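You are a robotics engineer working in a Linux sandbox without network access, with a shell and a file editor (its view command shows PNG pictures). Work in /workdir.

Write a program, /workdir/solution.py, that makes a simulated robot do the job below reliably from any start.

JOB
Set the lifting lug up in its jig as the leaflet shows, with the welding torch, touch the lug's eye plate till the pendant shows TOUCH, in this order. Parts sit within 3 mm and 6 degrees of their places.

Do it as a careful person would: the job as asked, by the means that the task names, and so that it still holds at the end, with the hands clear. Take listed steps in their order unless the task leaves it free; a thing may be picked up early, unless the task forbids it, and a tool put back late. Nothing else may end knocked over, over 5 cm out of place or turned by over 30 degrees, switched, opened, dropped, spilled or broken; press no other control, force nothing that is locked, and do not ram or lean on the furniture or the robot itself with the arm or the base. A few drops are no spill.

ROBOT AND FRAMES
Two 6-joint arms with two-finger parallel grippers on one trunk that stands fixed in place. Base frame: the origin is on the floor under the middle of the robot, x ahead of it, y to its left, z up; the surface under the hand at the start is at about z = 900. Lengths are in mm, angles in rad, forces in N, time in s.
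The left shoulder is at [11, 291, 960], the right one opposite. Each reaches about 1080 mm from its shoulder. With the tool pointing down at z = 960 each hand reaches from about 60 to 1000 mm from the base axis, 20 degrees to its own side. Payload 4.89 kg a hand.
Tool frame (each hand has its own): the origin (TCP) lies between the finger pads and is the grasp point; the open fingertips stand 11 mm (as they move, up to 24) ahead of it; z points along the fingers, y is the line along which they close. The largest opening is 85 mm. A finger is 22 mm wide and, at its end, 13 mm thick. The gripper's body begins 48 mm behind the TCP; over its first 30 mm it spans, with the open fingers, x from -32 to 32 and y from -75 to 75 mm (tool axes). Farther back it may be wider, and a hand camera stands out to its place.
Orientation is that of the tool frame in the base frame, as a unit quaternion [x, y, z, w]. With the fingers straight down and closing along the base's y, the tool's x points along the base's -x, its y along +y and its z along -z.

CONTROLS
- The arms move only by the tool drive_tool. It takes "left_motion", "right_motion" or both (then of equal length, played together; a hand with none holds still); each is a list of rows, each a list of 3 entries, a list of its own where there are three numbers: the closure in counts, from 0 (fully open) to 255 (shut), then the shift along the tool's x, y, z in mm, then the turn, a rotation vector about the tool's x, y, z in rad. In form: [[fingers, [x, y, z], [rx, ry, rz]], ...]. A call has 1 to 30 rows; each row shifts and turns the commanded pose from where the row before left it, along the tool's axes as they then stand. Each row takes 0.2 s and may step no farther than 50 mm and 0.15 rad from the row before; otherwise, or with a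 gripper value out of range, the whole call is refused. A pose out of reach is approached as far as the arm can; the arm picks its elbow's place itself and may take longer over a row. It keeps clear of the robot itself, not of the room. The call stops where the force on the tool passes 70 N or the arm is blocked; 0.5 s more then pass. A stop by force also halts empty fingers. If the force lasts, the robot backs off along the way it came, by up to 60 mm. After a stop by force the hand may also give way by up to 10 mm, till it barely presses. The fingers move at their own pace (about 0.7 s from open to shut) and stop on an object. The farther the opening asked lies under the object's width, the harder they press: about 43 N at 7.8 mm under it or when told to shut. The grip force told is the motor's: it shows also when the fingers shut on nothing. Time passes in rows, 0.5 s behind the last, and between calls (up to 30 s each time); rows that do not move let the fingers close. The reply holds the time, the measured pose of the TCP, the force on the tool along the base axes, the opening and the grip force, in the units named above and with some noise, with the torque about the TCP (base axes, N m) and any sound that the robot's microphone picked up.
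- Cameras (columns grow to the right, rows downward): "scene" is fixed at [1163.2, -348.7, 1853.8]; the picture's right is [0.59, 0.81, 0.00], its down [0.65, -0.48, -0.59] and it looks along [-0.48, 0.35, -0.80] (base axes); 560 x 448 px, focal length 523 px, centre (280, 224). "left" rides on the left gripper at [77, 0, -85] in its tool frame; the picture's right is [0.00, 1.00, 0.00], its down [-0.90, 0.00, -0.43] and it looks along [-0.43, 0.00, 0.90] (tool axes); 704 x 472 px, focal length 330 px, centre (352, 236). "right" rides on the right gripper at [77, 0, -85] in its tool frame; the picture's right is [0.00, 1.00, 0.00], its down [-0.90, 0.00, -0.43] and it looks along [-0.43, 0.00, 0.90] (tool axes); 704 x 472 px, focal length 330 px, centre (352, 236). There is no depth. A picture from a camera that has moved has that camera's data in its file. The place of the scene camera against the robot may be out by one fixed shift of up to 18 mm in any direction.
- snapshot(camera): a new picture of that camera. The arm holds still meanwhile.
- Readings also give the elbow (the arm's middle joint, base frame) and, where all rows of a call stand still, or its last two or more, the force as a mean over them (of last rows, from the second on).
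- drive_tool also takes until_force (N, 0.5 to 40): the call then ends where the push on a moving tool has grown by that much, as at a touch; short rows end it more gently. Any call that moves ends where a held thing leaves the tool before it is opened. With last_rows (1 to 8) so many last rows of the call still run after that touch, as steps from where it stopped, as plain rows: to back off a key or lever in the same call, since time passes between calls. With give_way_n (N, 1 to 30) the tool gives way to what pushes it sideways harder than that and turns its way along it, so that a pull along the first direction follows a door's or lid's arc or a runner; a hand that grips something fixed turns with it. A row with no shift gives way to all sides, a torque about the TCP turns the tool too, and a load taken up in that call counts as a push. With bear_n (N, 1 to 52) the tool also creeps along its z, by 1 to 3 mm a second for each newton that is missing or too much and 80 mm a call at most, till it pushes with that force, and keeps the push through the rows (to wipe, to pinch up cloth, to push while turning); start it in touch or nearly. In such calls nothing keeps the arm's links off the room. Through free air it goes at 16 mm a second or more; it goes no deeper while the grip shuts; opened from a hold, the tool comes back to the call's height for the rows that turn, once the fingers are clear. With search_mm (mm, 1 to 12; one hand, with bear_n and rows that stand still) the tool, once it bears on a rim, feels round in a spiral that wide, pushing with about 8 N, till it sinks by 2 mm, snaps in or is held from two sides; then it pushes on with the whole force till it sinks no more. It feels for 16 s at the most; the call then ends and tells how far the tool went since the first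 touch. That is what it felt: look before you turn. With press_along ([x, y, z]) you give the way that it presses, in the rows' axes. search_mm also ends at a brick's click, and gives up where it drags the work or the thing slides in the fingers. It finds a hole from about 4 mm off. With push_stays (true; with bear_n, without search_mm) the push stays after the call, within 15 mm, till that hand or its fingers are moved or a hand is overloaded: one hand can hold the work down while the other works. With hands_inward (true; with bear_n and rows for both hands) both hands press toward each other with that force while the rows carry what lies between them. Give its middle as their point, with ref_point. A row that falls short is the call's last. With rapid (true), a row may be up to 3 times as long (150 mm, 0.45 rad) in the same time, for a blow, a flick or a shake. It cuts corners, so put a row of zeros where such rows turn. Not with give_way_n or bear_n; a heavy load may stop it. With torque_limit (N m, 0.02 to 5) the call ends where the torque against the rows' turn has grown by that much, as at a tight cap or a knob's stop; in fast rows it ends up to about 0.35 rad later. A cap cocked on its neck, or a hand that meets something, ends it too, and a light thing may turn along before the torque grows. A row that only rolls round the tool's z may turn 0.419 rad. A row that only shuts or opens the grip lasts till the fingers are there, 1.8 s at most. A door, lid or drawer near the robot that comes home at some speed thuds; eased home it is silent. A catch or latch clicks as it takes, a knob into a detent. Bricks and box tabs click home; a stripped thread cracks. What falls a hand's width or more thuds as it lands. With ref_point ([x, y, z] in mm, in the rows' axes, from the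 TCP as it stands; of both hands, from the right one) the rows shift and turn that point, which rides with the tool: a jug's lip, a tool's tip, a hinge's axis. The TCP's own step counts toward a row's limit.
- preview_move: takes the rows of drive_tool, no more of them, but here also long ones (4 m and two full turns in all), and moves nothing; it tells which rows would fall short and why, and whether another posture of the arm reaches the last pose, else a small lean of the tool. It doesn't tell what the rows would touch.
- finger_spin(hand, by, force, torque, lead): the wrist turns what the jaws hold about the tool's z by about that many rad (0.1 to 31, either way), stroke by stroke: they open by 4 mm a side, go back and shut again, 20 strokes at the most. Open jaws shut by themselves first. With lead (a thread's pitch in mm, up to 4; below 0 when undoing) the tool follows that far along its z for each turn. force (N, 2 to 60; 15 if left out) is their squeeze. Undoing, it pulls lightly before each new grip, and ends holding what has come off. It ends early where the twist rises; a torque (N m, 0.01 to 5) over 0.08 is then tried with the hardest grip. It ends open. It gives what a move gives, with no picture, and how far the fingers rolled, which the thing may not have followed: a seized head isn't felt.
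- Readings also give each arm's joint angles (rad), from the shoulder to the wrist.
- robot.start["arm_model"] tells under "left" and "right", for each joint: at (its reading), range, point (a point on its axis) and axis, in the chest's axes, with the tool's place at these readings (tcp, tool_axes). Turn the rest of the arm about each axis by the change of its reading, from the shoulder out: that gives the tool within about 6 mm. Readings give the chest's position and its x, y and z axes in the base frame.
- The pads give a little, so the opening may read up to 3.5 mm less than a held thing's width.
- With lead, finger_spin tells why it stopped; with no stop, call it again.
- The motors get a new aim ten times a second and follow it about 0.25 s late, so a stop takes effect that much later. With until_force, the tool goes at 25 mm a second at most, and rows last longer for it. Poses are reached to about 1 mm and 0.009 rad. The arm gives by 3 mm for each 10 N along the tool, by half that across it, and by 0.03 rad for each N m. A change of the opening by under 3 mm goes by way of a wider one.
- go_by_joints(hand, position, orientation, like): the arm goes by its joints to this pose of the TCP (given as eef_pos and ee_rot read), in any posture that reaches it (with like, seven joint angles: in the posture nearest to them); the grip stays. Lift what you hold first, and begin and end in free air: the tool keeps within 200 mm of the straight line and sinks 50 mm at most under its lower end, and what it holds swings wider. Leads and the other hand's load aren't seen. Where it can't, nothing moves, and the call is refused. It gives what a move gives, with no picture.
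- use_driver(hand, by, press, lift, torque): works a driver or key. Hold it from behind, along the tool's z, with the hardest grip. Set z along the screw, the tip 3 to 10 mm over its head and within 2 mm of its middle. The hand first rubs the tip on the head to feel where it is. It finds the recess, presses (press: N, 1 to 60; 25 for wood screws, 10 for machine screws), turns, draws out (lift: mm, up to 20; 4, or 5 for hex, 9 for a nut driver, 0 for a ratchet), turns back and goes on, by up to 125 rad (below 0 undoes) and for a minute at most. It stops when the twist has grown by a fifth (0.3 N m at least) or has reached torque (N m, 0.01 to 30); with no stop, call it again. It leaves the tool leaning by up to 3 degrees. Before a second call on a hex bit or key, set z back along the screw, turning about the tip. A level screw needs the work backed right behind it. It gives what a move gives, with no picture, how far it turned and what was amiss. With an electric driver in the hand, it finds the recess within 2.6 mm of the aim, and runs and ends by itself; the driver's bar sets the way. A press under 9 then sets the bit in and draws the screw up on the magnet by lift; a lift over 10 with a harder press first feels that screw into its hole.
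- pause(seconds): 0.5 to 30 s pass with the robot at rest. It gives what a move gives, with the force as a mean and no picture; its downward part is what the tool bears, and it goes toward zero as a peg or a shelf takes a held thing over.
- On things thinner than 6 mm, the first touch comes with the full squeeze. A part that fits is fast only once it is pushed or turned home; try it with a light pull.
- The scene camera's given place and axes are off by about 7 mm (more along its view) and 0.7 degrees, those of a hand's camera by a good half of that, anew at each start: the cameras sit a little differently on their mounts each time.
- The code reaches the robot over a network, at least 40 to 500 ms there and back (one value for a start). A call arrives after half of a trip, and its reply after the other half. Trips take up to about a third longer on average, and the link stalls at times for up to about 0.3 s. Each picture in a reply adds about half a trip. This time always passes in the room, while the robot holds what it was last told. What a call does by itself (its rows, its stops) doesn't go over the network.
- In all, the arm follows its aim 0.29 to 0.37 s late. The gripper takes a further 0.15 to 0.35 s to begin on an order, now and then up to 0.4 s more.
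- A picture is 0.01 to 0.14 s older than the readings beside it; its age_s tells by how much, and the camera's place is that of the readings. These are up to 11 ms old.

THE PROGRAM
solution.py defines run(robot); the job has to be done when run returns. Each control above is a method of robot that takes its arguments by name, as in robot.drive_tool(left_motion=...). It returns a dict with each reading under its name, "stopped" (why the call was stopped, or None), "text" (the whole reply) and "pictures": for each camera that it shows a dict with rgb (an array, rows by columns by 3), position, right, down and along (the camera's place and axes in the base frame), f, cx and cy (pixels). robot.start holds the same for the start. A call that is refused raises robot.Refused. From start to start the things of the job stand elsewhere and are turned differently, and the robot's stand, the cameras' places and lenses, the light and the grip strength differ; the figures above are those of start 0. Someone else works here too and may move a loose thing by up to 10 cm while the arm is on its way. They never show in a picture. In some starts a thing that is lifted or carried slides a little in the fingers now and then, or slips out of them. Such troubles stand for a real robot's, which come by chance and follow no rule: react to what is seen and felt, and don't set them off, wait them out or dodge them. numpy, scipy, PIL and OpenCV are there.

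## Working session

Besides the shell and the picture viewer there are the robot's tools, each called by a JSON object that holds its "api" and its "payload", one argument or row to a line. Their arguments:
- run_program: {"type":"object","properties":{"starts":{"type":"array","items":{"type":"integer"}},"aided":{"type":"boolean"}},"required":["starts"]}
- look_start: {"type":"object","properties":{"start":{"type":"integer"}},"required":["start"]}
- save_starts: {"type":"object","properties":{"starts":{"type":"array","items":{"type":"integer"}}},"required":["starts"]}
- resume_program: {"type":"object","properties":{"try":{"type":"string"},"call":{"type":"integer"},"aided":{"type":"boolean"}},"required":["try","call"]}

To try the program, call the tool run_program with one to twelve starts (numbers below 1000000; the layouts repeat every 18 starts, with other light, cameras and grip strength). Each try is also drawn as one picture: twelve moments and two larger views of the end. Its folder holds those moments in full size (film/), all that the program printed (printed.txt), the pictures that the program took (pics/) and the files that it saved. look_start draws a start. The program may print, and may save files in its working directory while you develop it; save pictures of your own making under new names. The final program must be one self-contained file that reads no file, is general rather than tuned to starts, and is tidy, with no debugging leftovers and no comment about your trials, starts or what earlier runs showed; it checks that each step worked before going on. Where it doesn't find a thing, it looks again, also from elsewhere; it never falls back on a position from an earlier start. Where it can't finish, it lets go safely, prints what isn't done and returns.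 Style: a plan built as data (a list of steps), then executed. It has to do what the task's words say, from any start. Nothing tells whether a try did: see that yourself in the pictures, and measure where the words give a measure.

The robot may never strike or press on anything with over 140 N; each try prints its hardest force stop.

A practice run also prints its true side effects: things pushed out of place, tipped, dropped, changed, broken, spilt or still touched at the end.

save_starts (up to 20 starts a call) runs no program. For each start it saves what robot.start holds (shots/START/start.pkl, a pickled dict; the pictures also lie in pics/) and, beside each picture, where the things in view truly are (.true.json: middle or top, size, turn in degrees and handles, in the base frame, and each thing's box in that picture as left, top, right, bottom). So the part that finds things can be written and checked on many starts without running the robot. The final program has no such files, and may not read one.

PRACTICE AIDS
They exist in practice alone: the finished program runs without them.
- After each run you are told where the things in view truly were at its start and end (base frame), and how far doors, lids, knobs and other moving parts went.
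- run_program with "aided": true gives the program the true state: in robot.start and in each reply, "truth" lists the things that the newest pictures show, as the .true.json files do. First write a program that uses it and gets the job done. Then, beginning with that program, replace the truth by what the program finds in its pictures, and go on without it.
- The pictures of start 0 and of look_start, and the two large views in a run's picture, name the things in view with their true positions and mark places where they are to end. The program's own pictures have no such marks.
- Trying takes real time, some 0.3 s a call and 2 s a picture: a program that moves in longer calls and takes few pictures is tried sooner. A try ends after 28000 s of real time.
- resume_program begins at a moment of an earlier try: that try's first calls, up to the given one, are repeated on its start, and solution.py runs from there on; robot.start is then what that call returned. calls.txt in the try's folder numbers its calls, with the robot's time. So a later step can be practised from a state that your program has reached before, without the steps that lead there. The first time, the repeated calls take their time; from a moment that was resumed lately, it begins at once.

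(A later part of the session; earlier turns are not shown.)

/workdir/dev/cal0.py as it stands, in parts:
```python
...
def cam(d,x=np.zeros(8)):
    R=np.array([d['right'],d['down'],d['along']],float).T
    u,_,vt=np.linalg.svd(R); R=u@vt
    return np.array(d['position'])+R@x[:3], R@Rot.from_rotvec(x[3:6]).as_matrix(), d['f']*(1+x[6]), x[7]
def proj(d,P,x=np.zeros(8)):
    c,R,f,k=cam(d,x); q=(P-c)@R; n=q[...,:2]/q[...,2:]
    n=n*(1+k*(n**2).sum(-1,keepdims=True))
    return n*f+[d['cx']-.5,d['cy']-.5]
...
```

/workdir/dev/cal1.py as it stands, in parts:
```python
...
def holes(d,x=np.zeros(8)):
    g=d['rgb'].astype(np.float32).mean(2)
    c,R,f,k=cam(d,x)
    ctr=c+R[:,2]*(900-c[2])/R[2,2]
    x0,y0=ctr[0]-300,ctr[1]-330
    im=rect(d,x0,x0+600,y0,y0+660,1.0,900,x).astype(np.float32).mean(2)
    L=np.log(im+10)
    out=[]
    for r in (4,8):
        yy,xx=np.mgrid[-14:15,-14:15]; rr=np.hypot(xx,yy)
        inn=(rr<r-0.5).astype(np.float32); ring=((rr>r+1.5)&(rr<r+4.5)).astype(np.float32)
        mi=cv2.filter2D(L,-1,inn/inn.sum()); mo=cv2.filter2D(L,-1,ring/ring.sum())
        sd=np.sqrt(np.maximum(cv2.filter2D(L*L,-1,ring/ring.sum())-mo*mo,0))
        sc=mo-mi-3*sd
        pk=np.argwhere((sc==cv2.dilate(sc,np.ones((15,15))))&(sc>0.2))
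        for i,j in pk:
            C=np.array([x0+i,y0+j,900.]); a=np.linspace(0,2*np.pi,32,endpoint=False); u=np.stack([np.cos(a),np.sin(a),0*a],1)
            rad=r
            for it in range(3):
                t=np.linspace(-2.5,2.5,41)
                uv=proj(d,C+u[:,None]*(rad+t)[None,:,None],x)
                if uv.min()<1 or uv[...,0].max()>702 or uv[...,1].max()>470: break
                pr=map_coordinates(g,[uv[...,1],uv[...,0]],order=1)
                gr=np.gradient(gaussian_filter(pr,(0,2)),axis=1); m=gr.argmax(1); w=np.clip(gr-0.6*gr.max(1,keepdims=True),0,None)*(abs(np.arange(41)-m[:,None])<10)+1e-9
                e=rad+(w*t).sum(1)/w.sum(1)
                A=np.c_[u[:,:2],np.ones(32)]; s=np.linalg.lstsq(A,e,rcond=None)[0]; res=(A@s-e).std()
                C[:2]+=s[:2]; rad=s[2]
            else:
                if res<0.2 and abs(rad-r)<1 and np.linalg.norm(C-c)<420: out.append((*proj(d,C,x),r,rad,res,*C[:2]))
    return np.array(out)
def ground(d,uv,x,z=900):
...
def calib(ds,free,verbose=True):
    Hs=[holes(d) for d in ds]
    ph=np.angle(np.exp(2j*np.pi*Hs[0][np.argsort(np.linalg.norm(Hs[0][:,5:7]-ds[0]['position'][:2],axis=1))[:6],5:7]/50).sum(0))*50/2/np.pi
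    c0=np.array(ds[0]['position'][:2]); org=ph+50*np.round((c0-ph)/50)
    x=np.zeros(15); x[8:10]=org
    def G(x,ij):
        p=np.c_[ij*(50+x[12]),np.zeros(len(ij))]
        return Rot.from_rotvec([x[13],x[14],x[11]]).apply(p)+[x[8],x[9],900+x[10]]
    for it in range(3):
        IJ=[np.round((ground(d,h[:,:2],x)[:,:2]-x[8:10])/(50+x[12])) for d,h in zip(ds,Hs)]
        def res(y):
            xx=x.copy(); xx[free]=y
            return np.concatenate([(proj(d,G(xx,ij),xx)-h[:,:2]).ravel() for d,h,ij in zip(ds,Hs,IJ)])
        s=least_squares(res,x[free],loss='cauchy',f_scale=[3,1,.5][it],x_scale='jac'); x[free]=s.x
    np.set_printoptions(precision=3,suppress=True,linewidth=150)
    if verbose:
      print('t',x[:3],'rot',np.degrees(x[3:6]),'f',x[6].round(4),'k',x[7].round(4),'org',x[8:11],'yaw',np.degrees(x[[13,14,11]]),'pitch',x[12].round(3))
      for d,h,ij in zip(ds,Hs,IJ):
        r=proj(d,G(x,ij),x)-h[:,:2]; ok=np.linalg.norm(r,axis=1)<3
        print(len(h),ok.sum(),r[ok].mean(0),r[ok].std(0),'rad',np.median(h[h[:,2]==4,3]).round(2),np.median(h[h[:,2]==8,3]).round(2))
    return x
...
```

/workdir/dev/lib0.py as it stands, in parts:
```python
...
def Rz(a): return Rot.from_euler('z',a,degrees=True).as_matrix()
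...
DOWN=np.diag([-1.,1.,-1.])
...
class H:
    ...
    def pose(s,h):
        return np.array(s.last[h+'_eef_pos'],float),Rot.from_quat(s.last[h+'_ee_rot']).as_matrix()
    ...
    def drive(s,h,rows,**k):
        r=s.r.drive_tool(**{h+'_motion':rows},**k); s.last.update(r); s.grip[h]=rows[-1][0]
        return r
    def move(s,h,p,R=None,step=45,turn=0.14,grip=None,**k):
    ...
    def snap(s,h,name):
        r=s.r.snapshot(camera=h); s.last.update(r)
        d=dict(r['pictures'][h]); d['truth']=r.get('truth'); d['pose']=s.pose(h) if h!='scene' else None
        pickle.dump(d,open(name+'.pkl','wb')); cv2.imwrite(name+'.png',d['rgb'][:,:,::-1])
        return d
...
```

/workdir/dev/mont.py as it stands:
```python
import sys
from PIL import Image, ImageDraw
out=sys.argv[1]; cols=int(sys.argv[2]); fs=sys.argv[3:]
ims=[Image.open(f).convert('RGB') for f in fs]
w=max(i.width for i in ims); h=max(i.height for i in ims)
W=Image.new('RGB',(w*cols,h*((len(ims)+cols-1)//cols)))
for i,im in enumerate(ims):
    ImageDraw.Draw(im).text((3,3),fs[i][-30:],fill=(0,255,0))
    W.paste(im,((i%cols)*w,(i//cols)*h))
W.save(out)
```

View /tmp/m1.png

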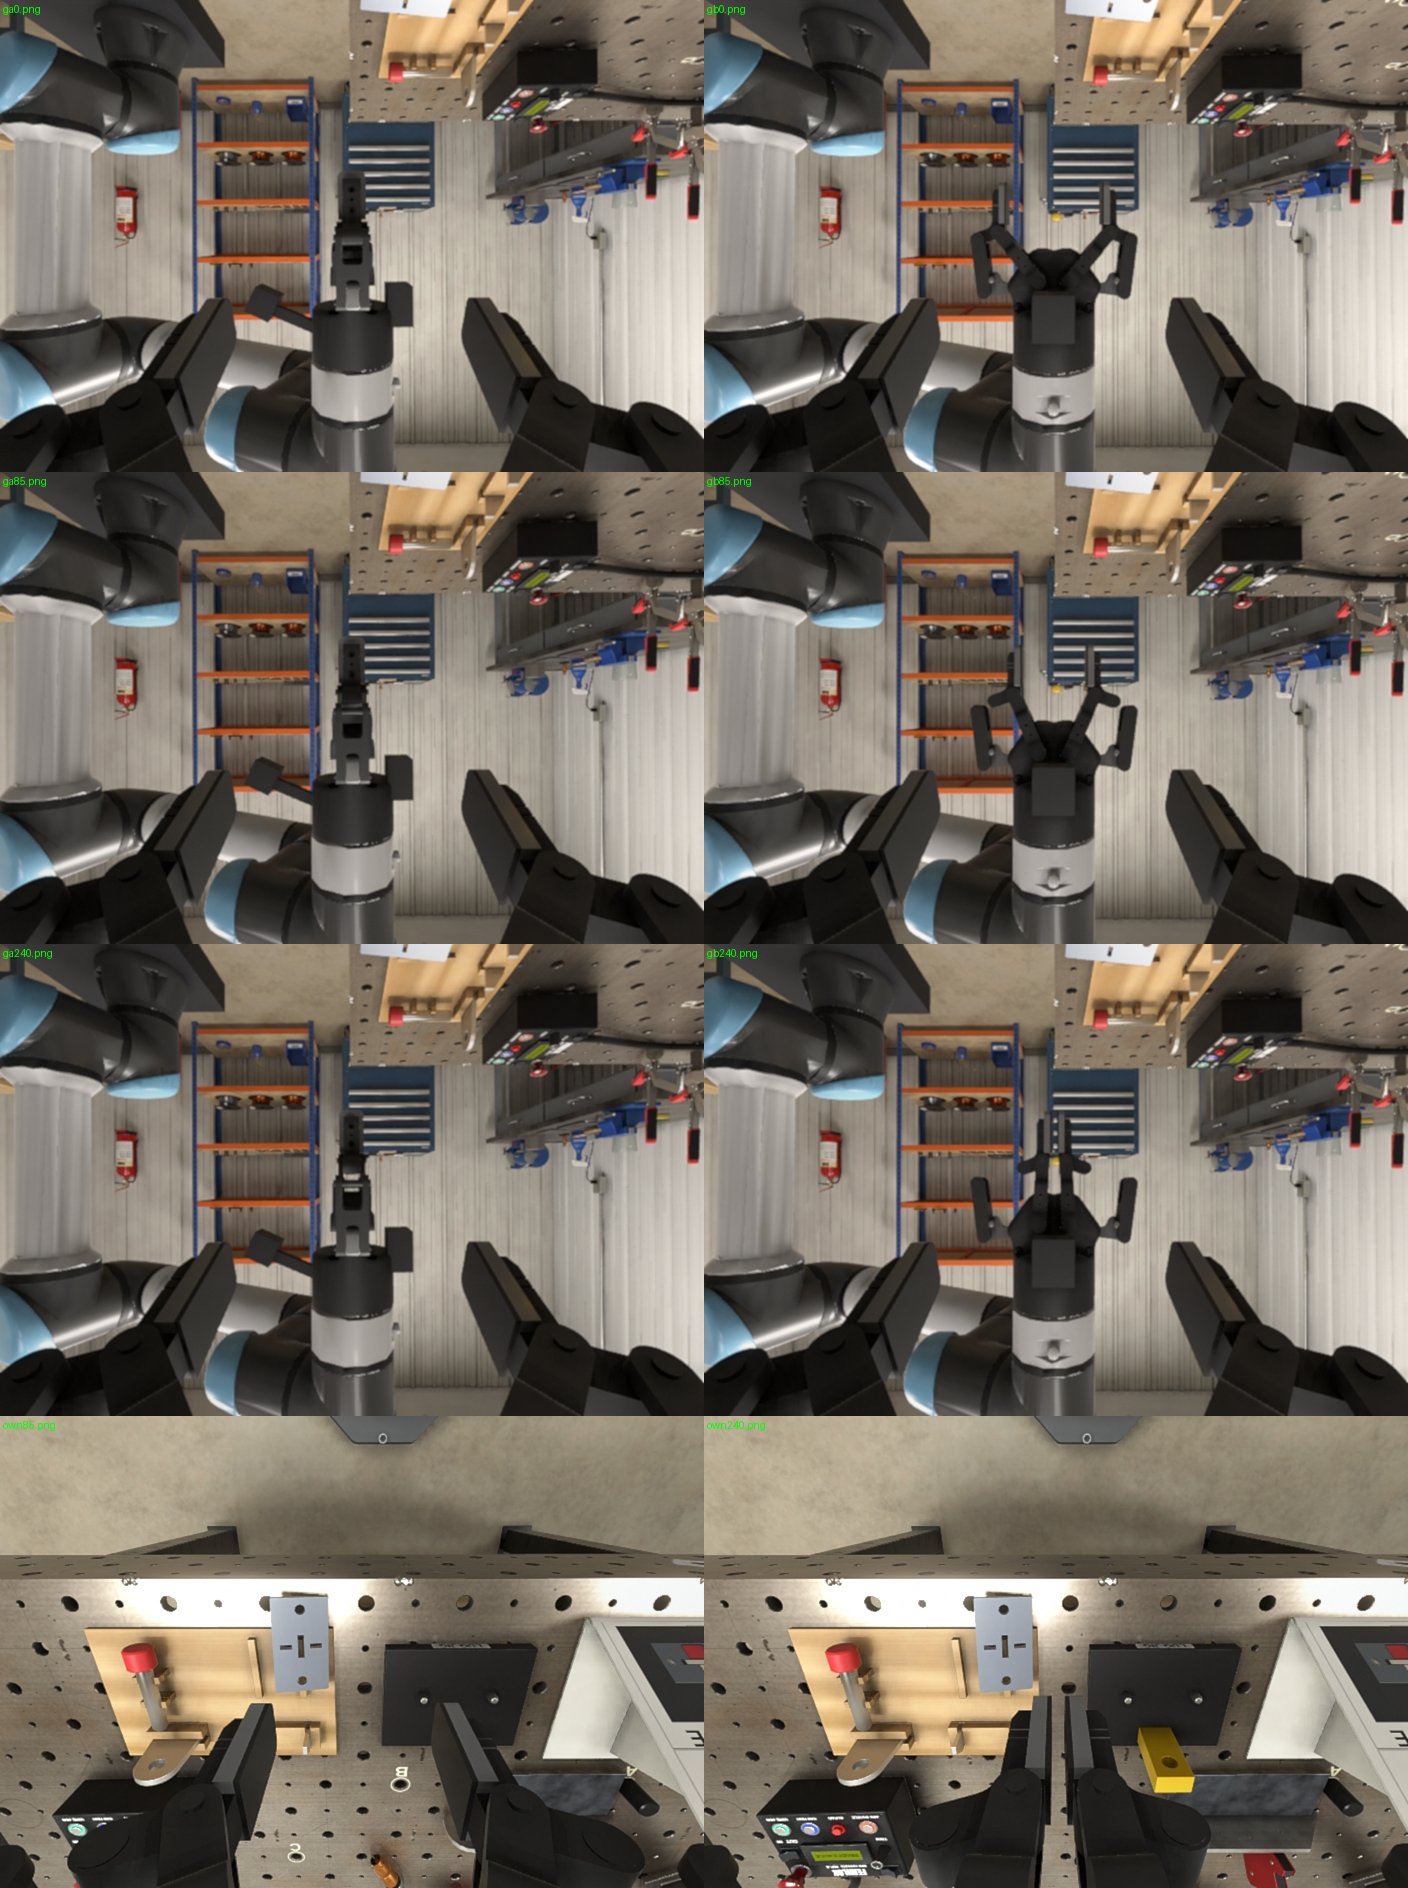

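```bash
cd /workdir
cat > dev/meas.py <<'E'
import sys; sys.path.insert(0,'dev')
from cal1 import *
def plane(d,x,o,u,v,ur,vr,s=0.125,tick=10,label=''):
    o,u,v=map(lambda a:np.array(a,float),(o,u,v))
    U,V=np.meshgrid(np.arange(*ur,s),np.arange(vr[1],vr[0],-s))
    uv=proj(d,o+U[...,None]*u+V[...,None]*v,x).astype(np.float32)
    im=cv2.remap(d['rgb'],uv[...,0],uv[...,1],cv2.INTER_CUBIC)
    im=(255*(im/255.)**0.75).astype(np.uint8); ov=im.copy()
    for a in range(int(np.ceil(ur[0]/tick))*tick,int(ur[1]),tick):
        i=int(round((a-ur[0])/s)); ov[:,i]=(0,255,0); cv2.putText(im,str(a),(i+2,12),0,0.4,(255,0,255)); cv2.putText(ov,str(a),(i+2,12),0,0.4,(255,0,255))
    for a in range(int(np.ceil(vr[0]/tick))*tick,int(vr[1]),tick):
        i=min(int(round((vr[1]-a)/s)),len(im)-1); ov[i]=(0,255,0); cv2.putText(im,str(a),(2,i-2),0,0.4,(255,0,255)); cv2.putText(ov,str(a),(2,i-2),0,0.4,(255,0,255))
    return cv2.addWeighted(im,0.65,ov,0.35,0)
def sheet(ims,cols,f):
    h=max(i.shape[0] for i in ims); w=max(i.shape[1] for i in ims)
    W=np.zeros((h*((len(ims)+cols-1)//cols),w*cols,3),np.uint8)
    for k,i in enumerate(ims): W[k//cols*h:k//cols*h+i.shape[0],k%cols*w:k%cols*w+i.shape[1]]=i
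    cv2.imwrite(f,W[...,::-1])
def L(run,n): return pickle.load(open(glob.glob(f'runs/{run:03d}_*/{n}.pkl')[0],'rb'))
def tri(obs,x):
    A=np.zeros((3,3));b=np.zeros(3)
    for d,uv in obs:
        c,R,f,k=cam(d,x); v=R@np.array([(uv[0]-d['cx']+.5)/f,(uv[1]-d['cy']+.5)/f,1]); v/=np.linalg.norm(v)
        M=np.eye(3)-np.outer(v,v); A+=M; b+=M@c
    return np.linalg.solve(A,b)
E
cat dev/lib0.py > solution.py; cat >> solution.py <<'E'
def run(robot):
    h=H(robot)
    def look(t,dist,yaw,pitch,name):
        h.look('right',t,dist,yaw,pitch); h.drive('right',[[h.grip['right'],[0,0,0],[0,0,0]]]*2); h.snap('right',name)
    h.move('left',[300,400,1330])
    for i,(t,y,p) in enumerate([([700,-100,900],0,-25),([700,-100,900],60,0),([700,-100,900],120,-10),([650,-100,900],-60,0),([650,0,900],0,10)]):
        look(t,330,y,p,f'cal{i}')
    look([475,-144,912],150,0,-25,'pad0')
    look([456,-146,912],150,0,5,'pad1')
    look([456,-146,912],150,90,-10,'pad2')
    look([535,115,920],190,0,-25,'jig0')
    look([560,115,950],170,0,25,'jig1')
    look([535,115,940],200,90,25,'jig2')
    look([583,-52,935],150,90,-25,'gus0')
    h.move('right',[600,0,1100],Rz(0)@DOWN)
    h.move('right',[600,50,1150],Rz(-60)@DOWN)
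    look([583,-52,935],165,-90,20,'gus1')
    look([583,-82,935],150,0,-25,'gus2')
    look([583,-205,955],190,0,20,'eye0')
    look([560,-205,950],180,0,-25,'eye1')
    look([520,-215,935],170,90,15,'pin0')
    look([520,-215,935],170,90,-25,'pin1')
    h.move('right',[500,-100,1150],DOWN)
    for i in range(12):
        h.drive('right',[[0,[0,0.4,0],[0,0,0]]]+[[0,[0,0,0],[0,0,0]]]*2); print(h.pose('right')[0],h.last['right_joint angles'])
E
```

```text
(no output)
```

{"api": "run_program", "payload": {
  "starts": [3]
}}

```text
start 3: the program ran to its end; ended at 108 s after 70 calls; force stops 0; side effects: none; picture: runs/005_start3/film.png
truly, at the start (base frame, mm): lug jig middle [535.0, 115.0, 946.0], turned -90.0 degrees; slotted pad middle [456.0, -146.0, 912.0], turned -179.0 degrees; eye plate middle [583.0, -205.0, 949.0], turned -90.0 degrees; gusset middle [583.0, -52.0, 929.0], turned 0.0 degrees; gusset middle [583.0, -112.0, 929.0], turned 0.0 degrees; locating pin middle [511.0, -215.0, 930.0], turned -90.0 degrees; welding torch middle [904.0, 188.0, 917.0], turned 118.0 degrees; parts board middle [535.0, -150.0, 915.0], turned -90.0 degrees; arc enable button middle [682.0, -224.0, 961.0], slid to -0.0 (shut 0.0, open 2.0); clear button middle [683.0, -259.0, 963.0], slid to -0.0 (shut 0.0, open 2.0)
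truly, at the end (base frame, mm): lug jig middle [535.0, 115.0, 946.0], turned -90.0 degrees; slotted pad middle [456.0, -146.0, 912.0], turned -179.0 degrees; eye plate middle [583.0, -205.0, 949.0], turned -90.0 degrees; gusset middle [583.0, -52.0, 929.0], turned 0.0 degrees; gusset middle [583.0, -112.0, 929.0], turned 0.0 degrees; locating pin middle [511.0, -215.0, 930.0], turned -90.0 degrees; welding torch middle [904.0, 188.0, 917.0], turned 118.0 degrees; parts board middle [535.0, -150.0, 915.0], turned -90.0 degrees; arc enable button middle [682.0, -224.0, 961.0], slid to -0.0 (shut 0.0, open 2.0); voltage trim knob middle [722.0, -214.0, 971.0], turned to -0.0 degrees (shut -90.0, open 90.0); clear button middle [683.0, -259.0, 963.0], slid to -0.0 (shut 0.0, open 2.0); gas test button middle [685.0, -294.0, 961.0], slid to -0.0 (shut 0.0, open 2.0); pendant power switch middle [762.0, -214.0, 964.0], turned to 12.0 degrees (shut -12.0, open 12.0); wire jog button middle [686.0, -329.0, 961.0], slid to -0.0 (shut 0.0, open 2.0); control pendant middle [731.0, -275.0, 933.0], turned -88.0 degrees; jog direction switch middle [727.0, -331.0, 964.0], turned to -12.0 degrees (shut -12.0, open 12.0)
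truly, parts that move: arc enable button slides from 0 (shut) to 2 (open) mm: -0 at the start, -0 to -0 on the way, -0 at the end; clear button slides from 0 (shut) to 2 (open) mm: -0 at the start, -0 to -0 on the way, -0 at the end; voltage trim knob turns from -90 (shut) to 90 (open) degrees: -0 at the start, -0 to -0 on the way, -0 at the end; pendant power switch turns from -12 (shut) to 12 (open) degrees: 12 at the start, 12 to 12 on the way, 12 at the end; gas test button slides from 0 (shut) to 2 (open) mm: -0 at the start, -0 to -0 on the way, -0 at the end; emergency stop button slides from 0 (shut) to 5 (open) mm: 0 at the start, 0 to 0 on the way, 0 at the end; wire jog button slides from 0 (shut) to 2 (open) mm: -0 at the start, -0 to -0 on the way, -0 at the end; jog direction switch turns from -12 (shut) to 12 (open) degrees: -12 at the start, -12 to -12 on the way, -12 at the end
3.3] err [-0.6 -3.3 -4.4] [ 0.12  0.07 -0.11] F [0.0, -0.2, -0.2] w 85.2 None [] 31.6
move right [ 456.  -124.9  959.5] err [-0.1  1.   0.5] [ 0.18 -0.22  0.26] F [0.2, 0.1, -0.3] w 85.2 None [] 36.5
move right [ 567.3  115.  1000.4] err [-0.5 -0.6  0.4] [-0.05 -0.04 -0.22] F [-0.3, 1.0, 0.5] w 85.2 None [] 41.4
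move right [ 534.6  115.  1013.7] err [ 0.  -0.3 -0. ] [-0.11  0.04 -0.02] F [-0.2, 0.3, -0.3] w 85.2 None [] 45.5
move right [ 535.    66.4 1022.8] err [0.2 0.6 0.4] [ 0.34 -0.02  0.08] F [0.4, 0.0, -1.1] w 85.2 None [] 50.5
move right [583.  -19.4 975.4] err [ 1.7 -1.2  0.7] [ 0.07 -0.17  0.37] F [-0.9, 0.6, -0.1] w 85.2 None [] 54.5
move right [ 600.    0. 1100.] err [ 0.8  0.7 -0.7] [-0.23  0.34 -0.11] F [0.0, -0.2, -0.6] w 85.2 None [] 59.3
move right [ 600.   50. 1150.] err [-2.   0.1  0.2] [-0.37 -0.18 -0.1 ] F [-0.5, -0.8, 0.4] w 85.2 None [] 61.8
move right [583.  -35.8 997.2] err [ 2.1 -0.7 -1. ] [ 0.21 -0.12 -0.23] F [-0.1, -0.3, 0.4] w 85.2 None [] 63.7
move right [615.6 -82.  975.4] err [-2.1  1.3  0.9] [0.36 0.07 0.04] F [1.0, 0.0, 0.3] w 85.2 None [] 68.8
move right [ 549.  -205.  1034.7] err [1.1 1.3 0.2] [-0.02  0.19  0.11] F [-0.8, 0.1, -0.9] w 85.2 None [] 72.6
move right [ 592.4 -205.  1020.4] err [-0.3 -0.7 -0.6] [ 0.14 -0.4   0.09] F [-0.1, -0.1, 0.0] w 85.2 None [] 76.3
move right [ 520.  -229.  1002.2] err [ 0.2 -0.1  0.2] [-0.3  -0.05 -0.25] F [-0.3, -0.4, 0.4] w 85.2 None [] 81.3
move right [ 520.  -182.5  995.4] err [-1.9 -0.1  0.4] [0.09 0.1  0.06] F [-0.2, 0.1, 0.1] w 85.2 None [] 84.8
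move right [ 500. -100. 1150.] err [0.5 0.3 0.2] [-0.11  0.11 -0.11] F [-0.1, -0.1, 0.2] w 85.2 None [] 89.8
[ 501.2  -99.1 1149.8] [0.38, 0.089, 0.0, 1.461, 1.546, 1.571, 0.38]
[ 501.2  -99.1 1149.8] [0.38, 0.087, 0.0, 1.461, 1.546, 1.571, 0.38]
[ 501.2  -99.1 1149.8] [0.38, 0.087, 0.0, 1.461, 1.546, 1.571, 0.38]
[ 501.2  -99.1 1149.8] [0.38, 0.087, 0.0, 1.461, 1.546, 1.571, 0.38]
[ 500.7  -98.6 1149. ] [0.382, 0.087, 0.0, 1.463, 1.55, 1.571, 0.382]
[ 499.9  -97.8 1149.8] [0.384, 0.087, 0.0, 1.461, 1.548, 1.571, 0.382]
[ 501.   -97.1 1149.6] [0.384, 0.091, 0.0, 1.459, 1.546, 1.571, 0.384]
[ 501.5  -96.4 1149.8] [0.386, 0.093, 0.0, 1.456, 1.546, 1.571, 0.384]
[ 500.7  -95.8 1149.8] [0.387, 0.093, 0.0, 1.456, 1.546, 1.571, 0.386]
[ 500.8  -95.8 1149.8] [0.387, 0.093, 0.0, 1.456, 1.546, 1.571, 0.386]
[ 501.7  -95.1 1149.8] [0.387, 0.094, 0.0, 1.454, 1.546, 1.571, 0.386]
[ 500.2  -94.9 1149.7] [0.389, 0.093, 0.0, 1.456, 1.546, 1.571, 0.387]
```

```bash
cd /workdir; cat > /tmp/b.py <<'E'
import sys; sys.path.insert(0,'dev')
from meas import *
import cal1,warnings; warnings.simplefilter('ignore')
src=open('dev/cal1.py').read()
ds=[L(5,n) for n in 'cal0 cal1 cal2 cal3 cal4 jig0 jig1 jig2 eye0 pin0 pin1 pad0'.split()]
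x=calib(ds,[0,1,2,3,4,5,8,9,10,11,12]); np.save('dev/x5.npy',x)
ims=[plane(L(5,'pad0'),x,[456,-146,916],[0,1,0],[-1,0,0],(-35,35),(-55,55),0.14),
plane(L(5,'jig0'),x,[535,115,912],[0,1,0],[-1,0,0],(-85,85),(-70,70),0.18)]
sheet(ims,2,'/tmp/m1.png')
E
python3 /tmp/b.py; cd runs/005_start3;  python3 ../../dev/mont.py /tmp/m2.png 2 pad1.png jig1.png jig2.png gus1.png eye0.png pin0.png
```

```text
Traceback (most recent call last):
  File "/tmp/b.py", line 6, in <module>
    x=calib(ds,[0,1,2,3,4,5,8,9,10,11,12]); np.save('dev/x5.npy',x)
  File "/workdir/dev/cal1.py", line 48, in calib
    IJ=[np.round((ground(d,h[:,:2],x)[:,:2]-x[8:10])/(50+x[12])) for d,h in zip(ds,Hs)]
                           ~^^^^^^
IndexError: too many indices for array: array is 1-dimensional, but 2 were indexed
```

View /tmp/m1.png

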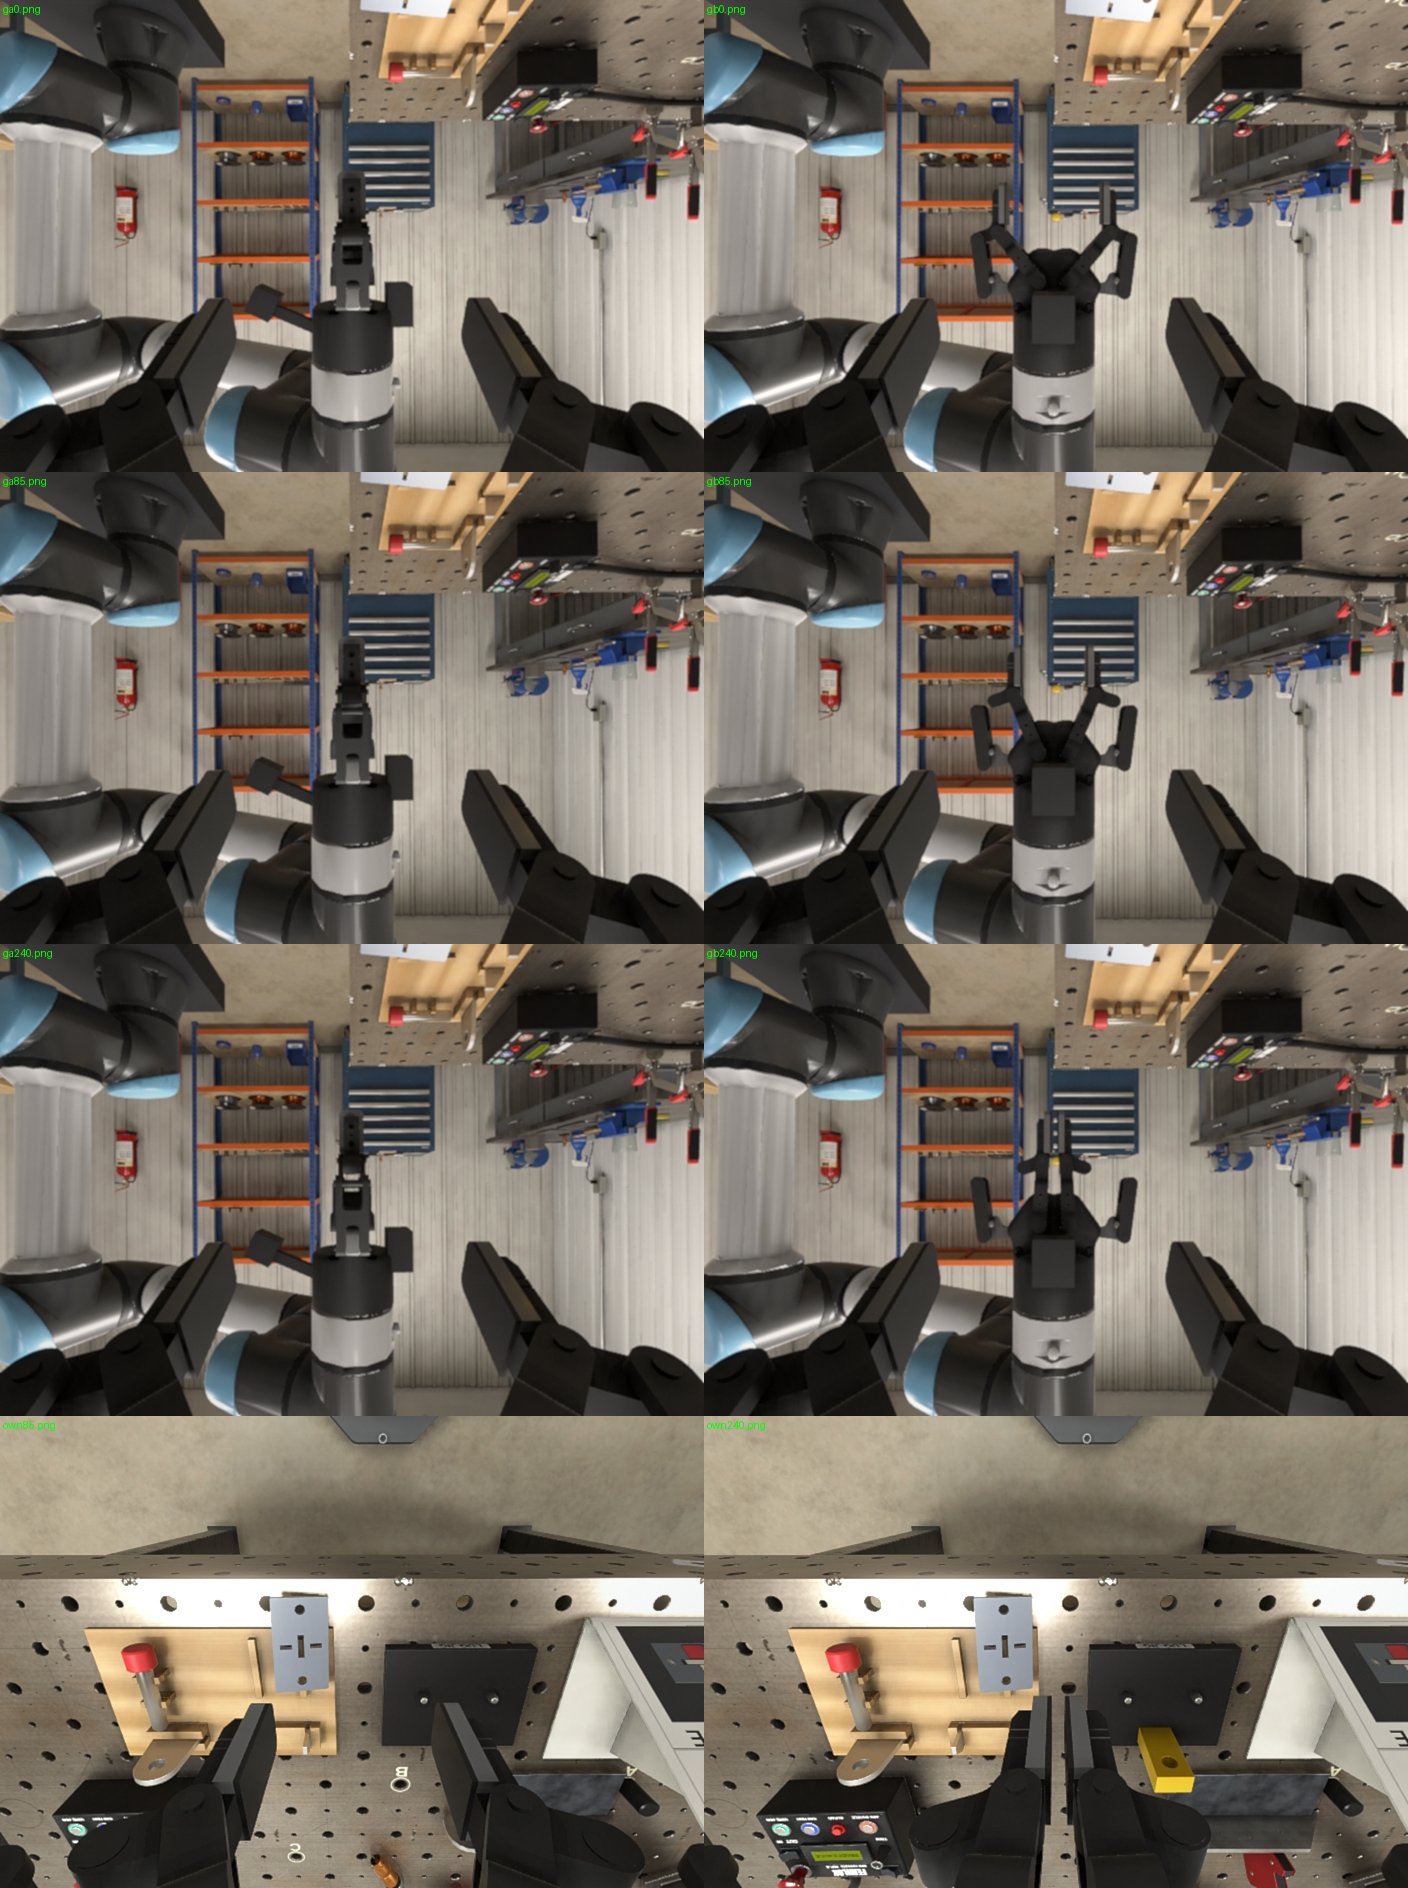

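View /tmp/m2.png

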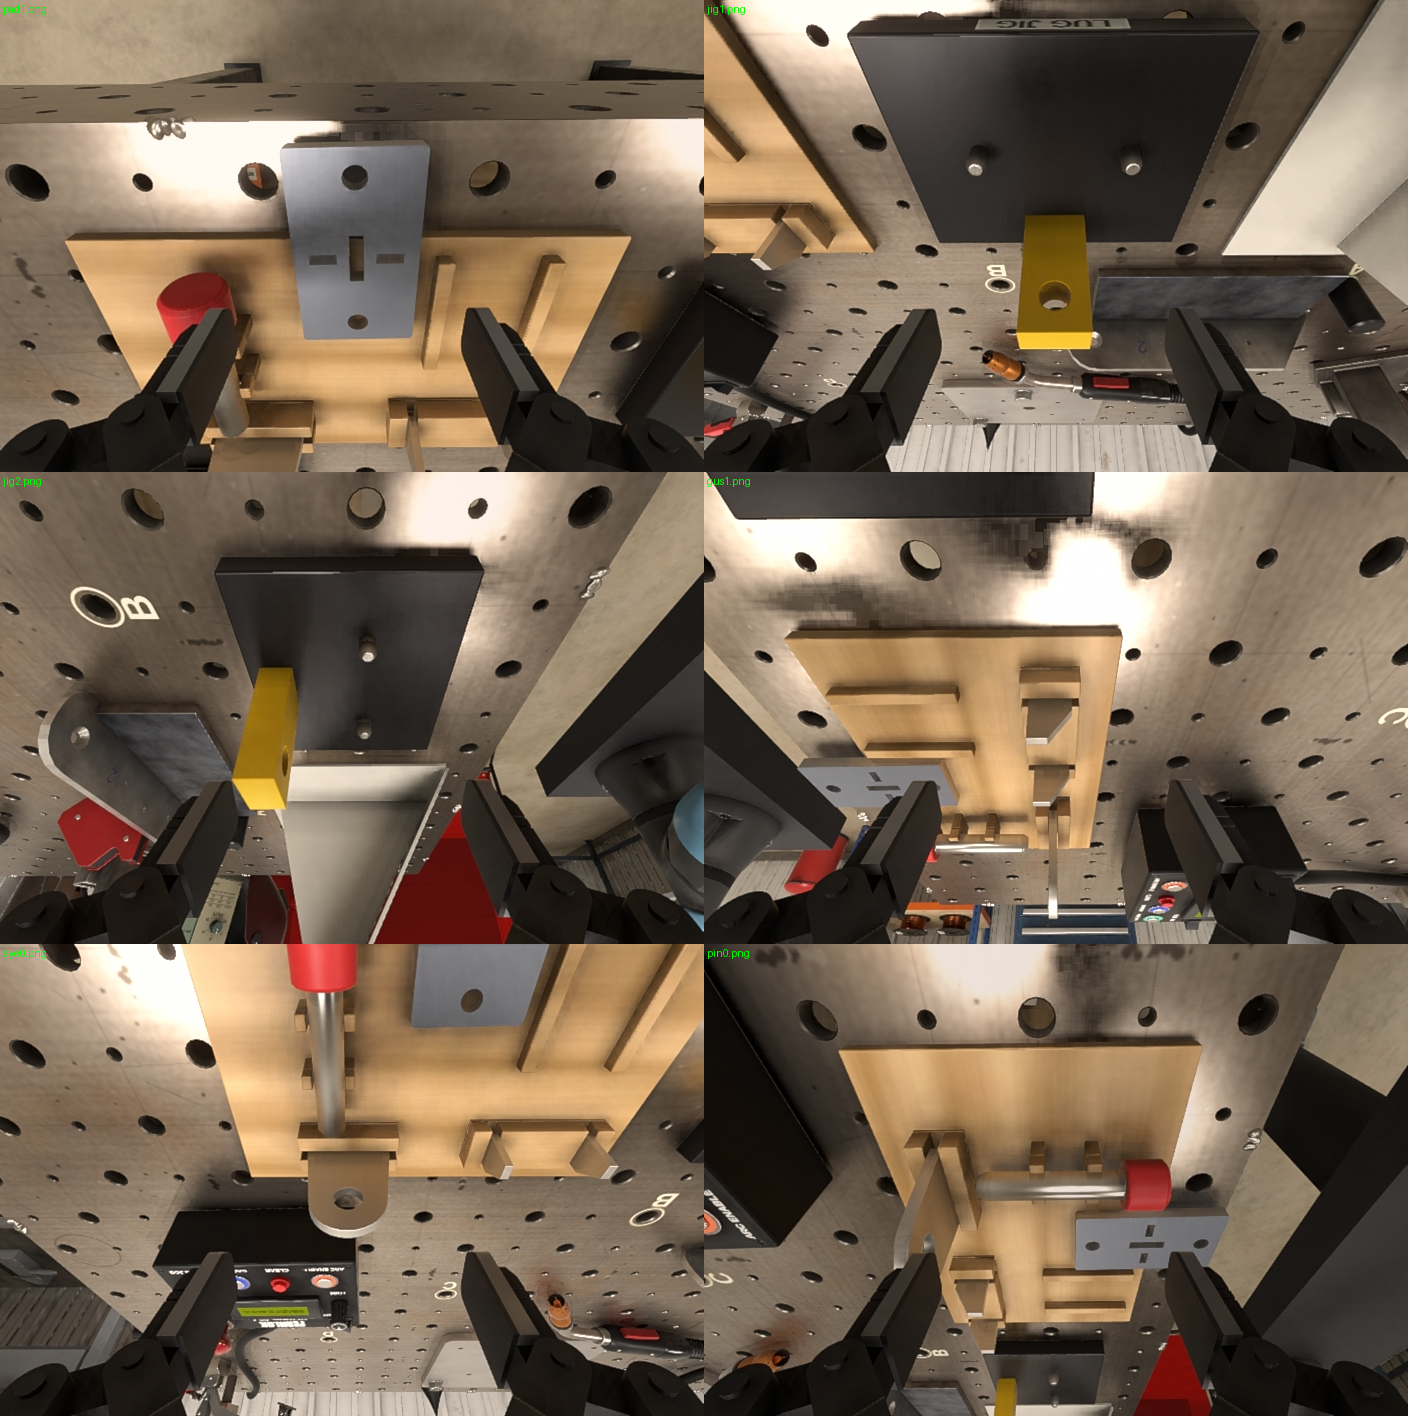

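```bash
cd /workdir; sed -i 's/    return np.array(out)/    return np.array(out).reshape(-1,7)/' dev/cal1.py; sed -i 's/x=np.zeros(15); x\[8:10\]=org/x=np.zeros(15); x[8:10]=org; x[12]=0.8/' dev/cal1.py; python3 /tmp/b.py
```

```text
t [ 1.365 -5.245 -3.773] rot [ 0.177 -0.077  0.29 ] f 0.0 k 0.0 org [628.868 -87.486   0.263] yaw [ 0.     0.    -0.021] pitch 0.805
16 16 [ 0.036 -0.103] [0.124 0.083] rad 3.98 8.52
9 9 [-0.208 -0.035] [0.087 0.036] rad 3.97 8.61
28 28 [0.088 0.087] [0.065 0.059] rad 4.03 8.5
10 10 [-0.027 -0.069] [0.11  0.099] rad 4.11 8.5
2 2 [-0.209  0.288] [0.048 0.043] rad 4.31 8.73
8 8 [0.043 0.051] [0.12  0.056] rad 4.09 8.5
1 1 [ 0.456 -0.232] [0. 0.] rad 4.32 nan
1 1 [-0.349  0.562] [0. 0.] rad 4.32 nan
0 0 [nan nan] [nan nan] rad nan nan
4 4 [-0.268 -0.185] [0.158 0.097] rad 4.33 8.81
9 9 [ 0.047 -0.111] [0.037 0.033] rad 4.12 8.49
4 4 [-0.028  0.265] [0.04  0.038] rad 4.15 8.51
```

View /tmp/m1.png

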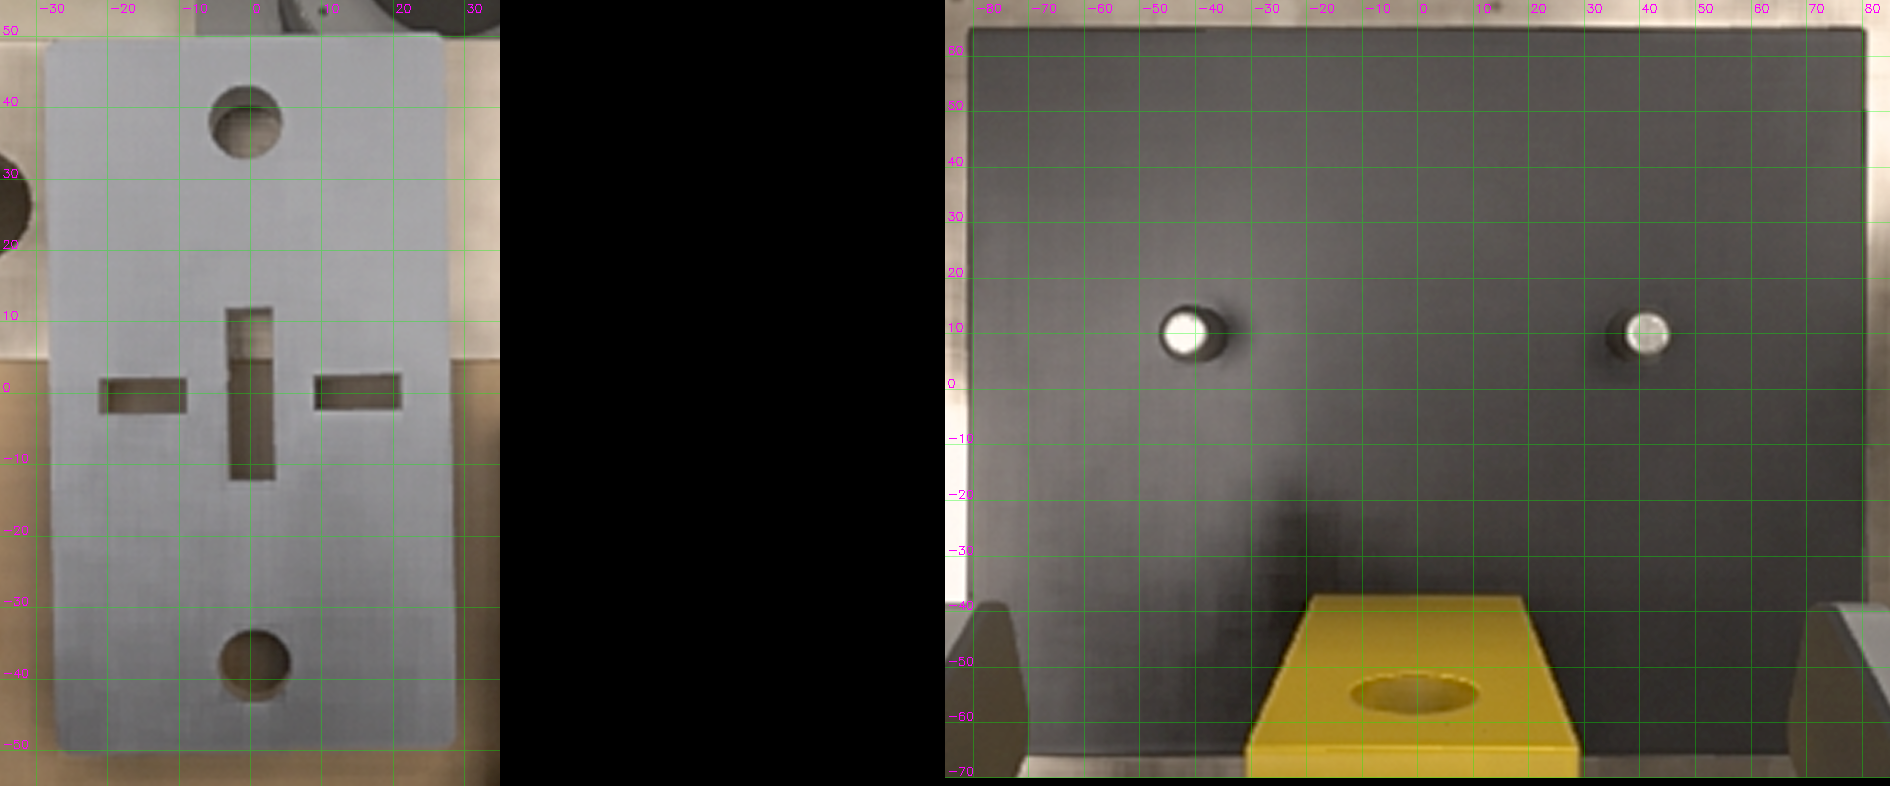

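```bash
cd /workdir; cat > /tmp/b.py <<'E'
import sys; sys.path.insert(0,'dev')
from meas import *
x=np.load('dev/x5.npy')
ims=[plane(L(5,'jig1'),x,[572,115,900],[0,-1,0],[0,0,1],(-30,30),(5,100),0.16),
plane(L(5,'jig1'),x,[525,115,900],[0,-1,0],[0,0,1],(20,55),(5,40),0.08,5),
plane(L(5,'jig2'),x,[535,97,900],[1,0,0],[0,0,1],(20,80),(5,100),0.16),
plane(L(5,'jig2'),x,[535,35,900],[1,0,0],[0,0,1],(-70,-40),(-5,25),0.08,5),
plane(L(5,'eye0'),x,[580,-205,900],[0,-1,0],[0,0,1],(-35,35),(5,100),0.16),
plane(L(5,'gus1'),x,[583,-49.5,900],[1,0,0],[0,0,1],(-20,20),(5,55),0.09,5),
plane(L(5,'pin1'),x,[511,-215,930],[0,1,0],[-1,0,0],(-25,25),(-55,55),0.19,10),
plane(L(5,'gus2'),x,[583,-52,948],[0,1,0],[-1,0,0],(-15,15),(-20,20),0.08,5),
]
sheet(ims,4,'/tmp/m1.png')
E
python3 /tmp/b.py
```

```text
(no output)
```

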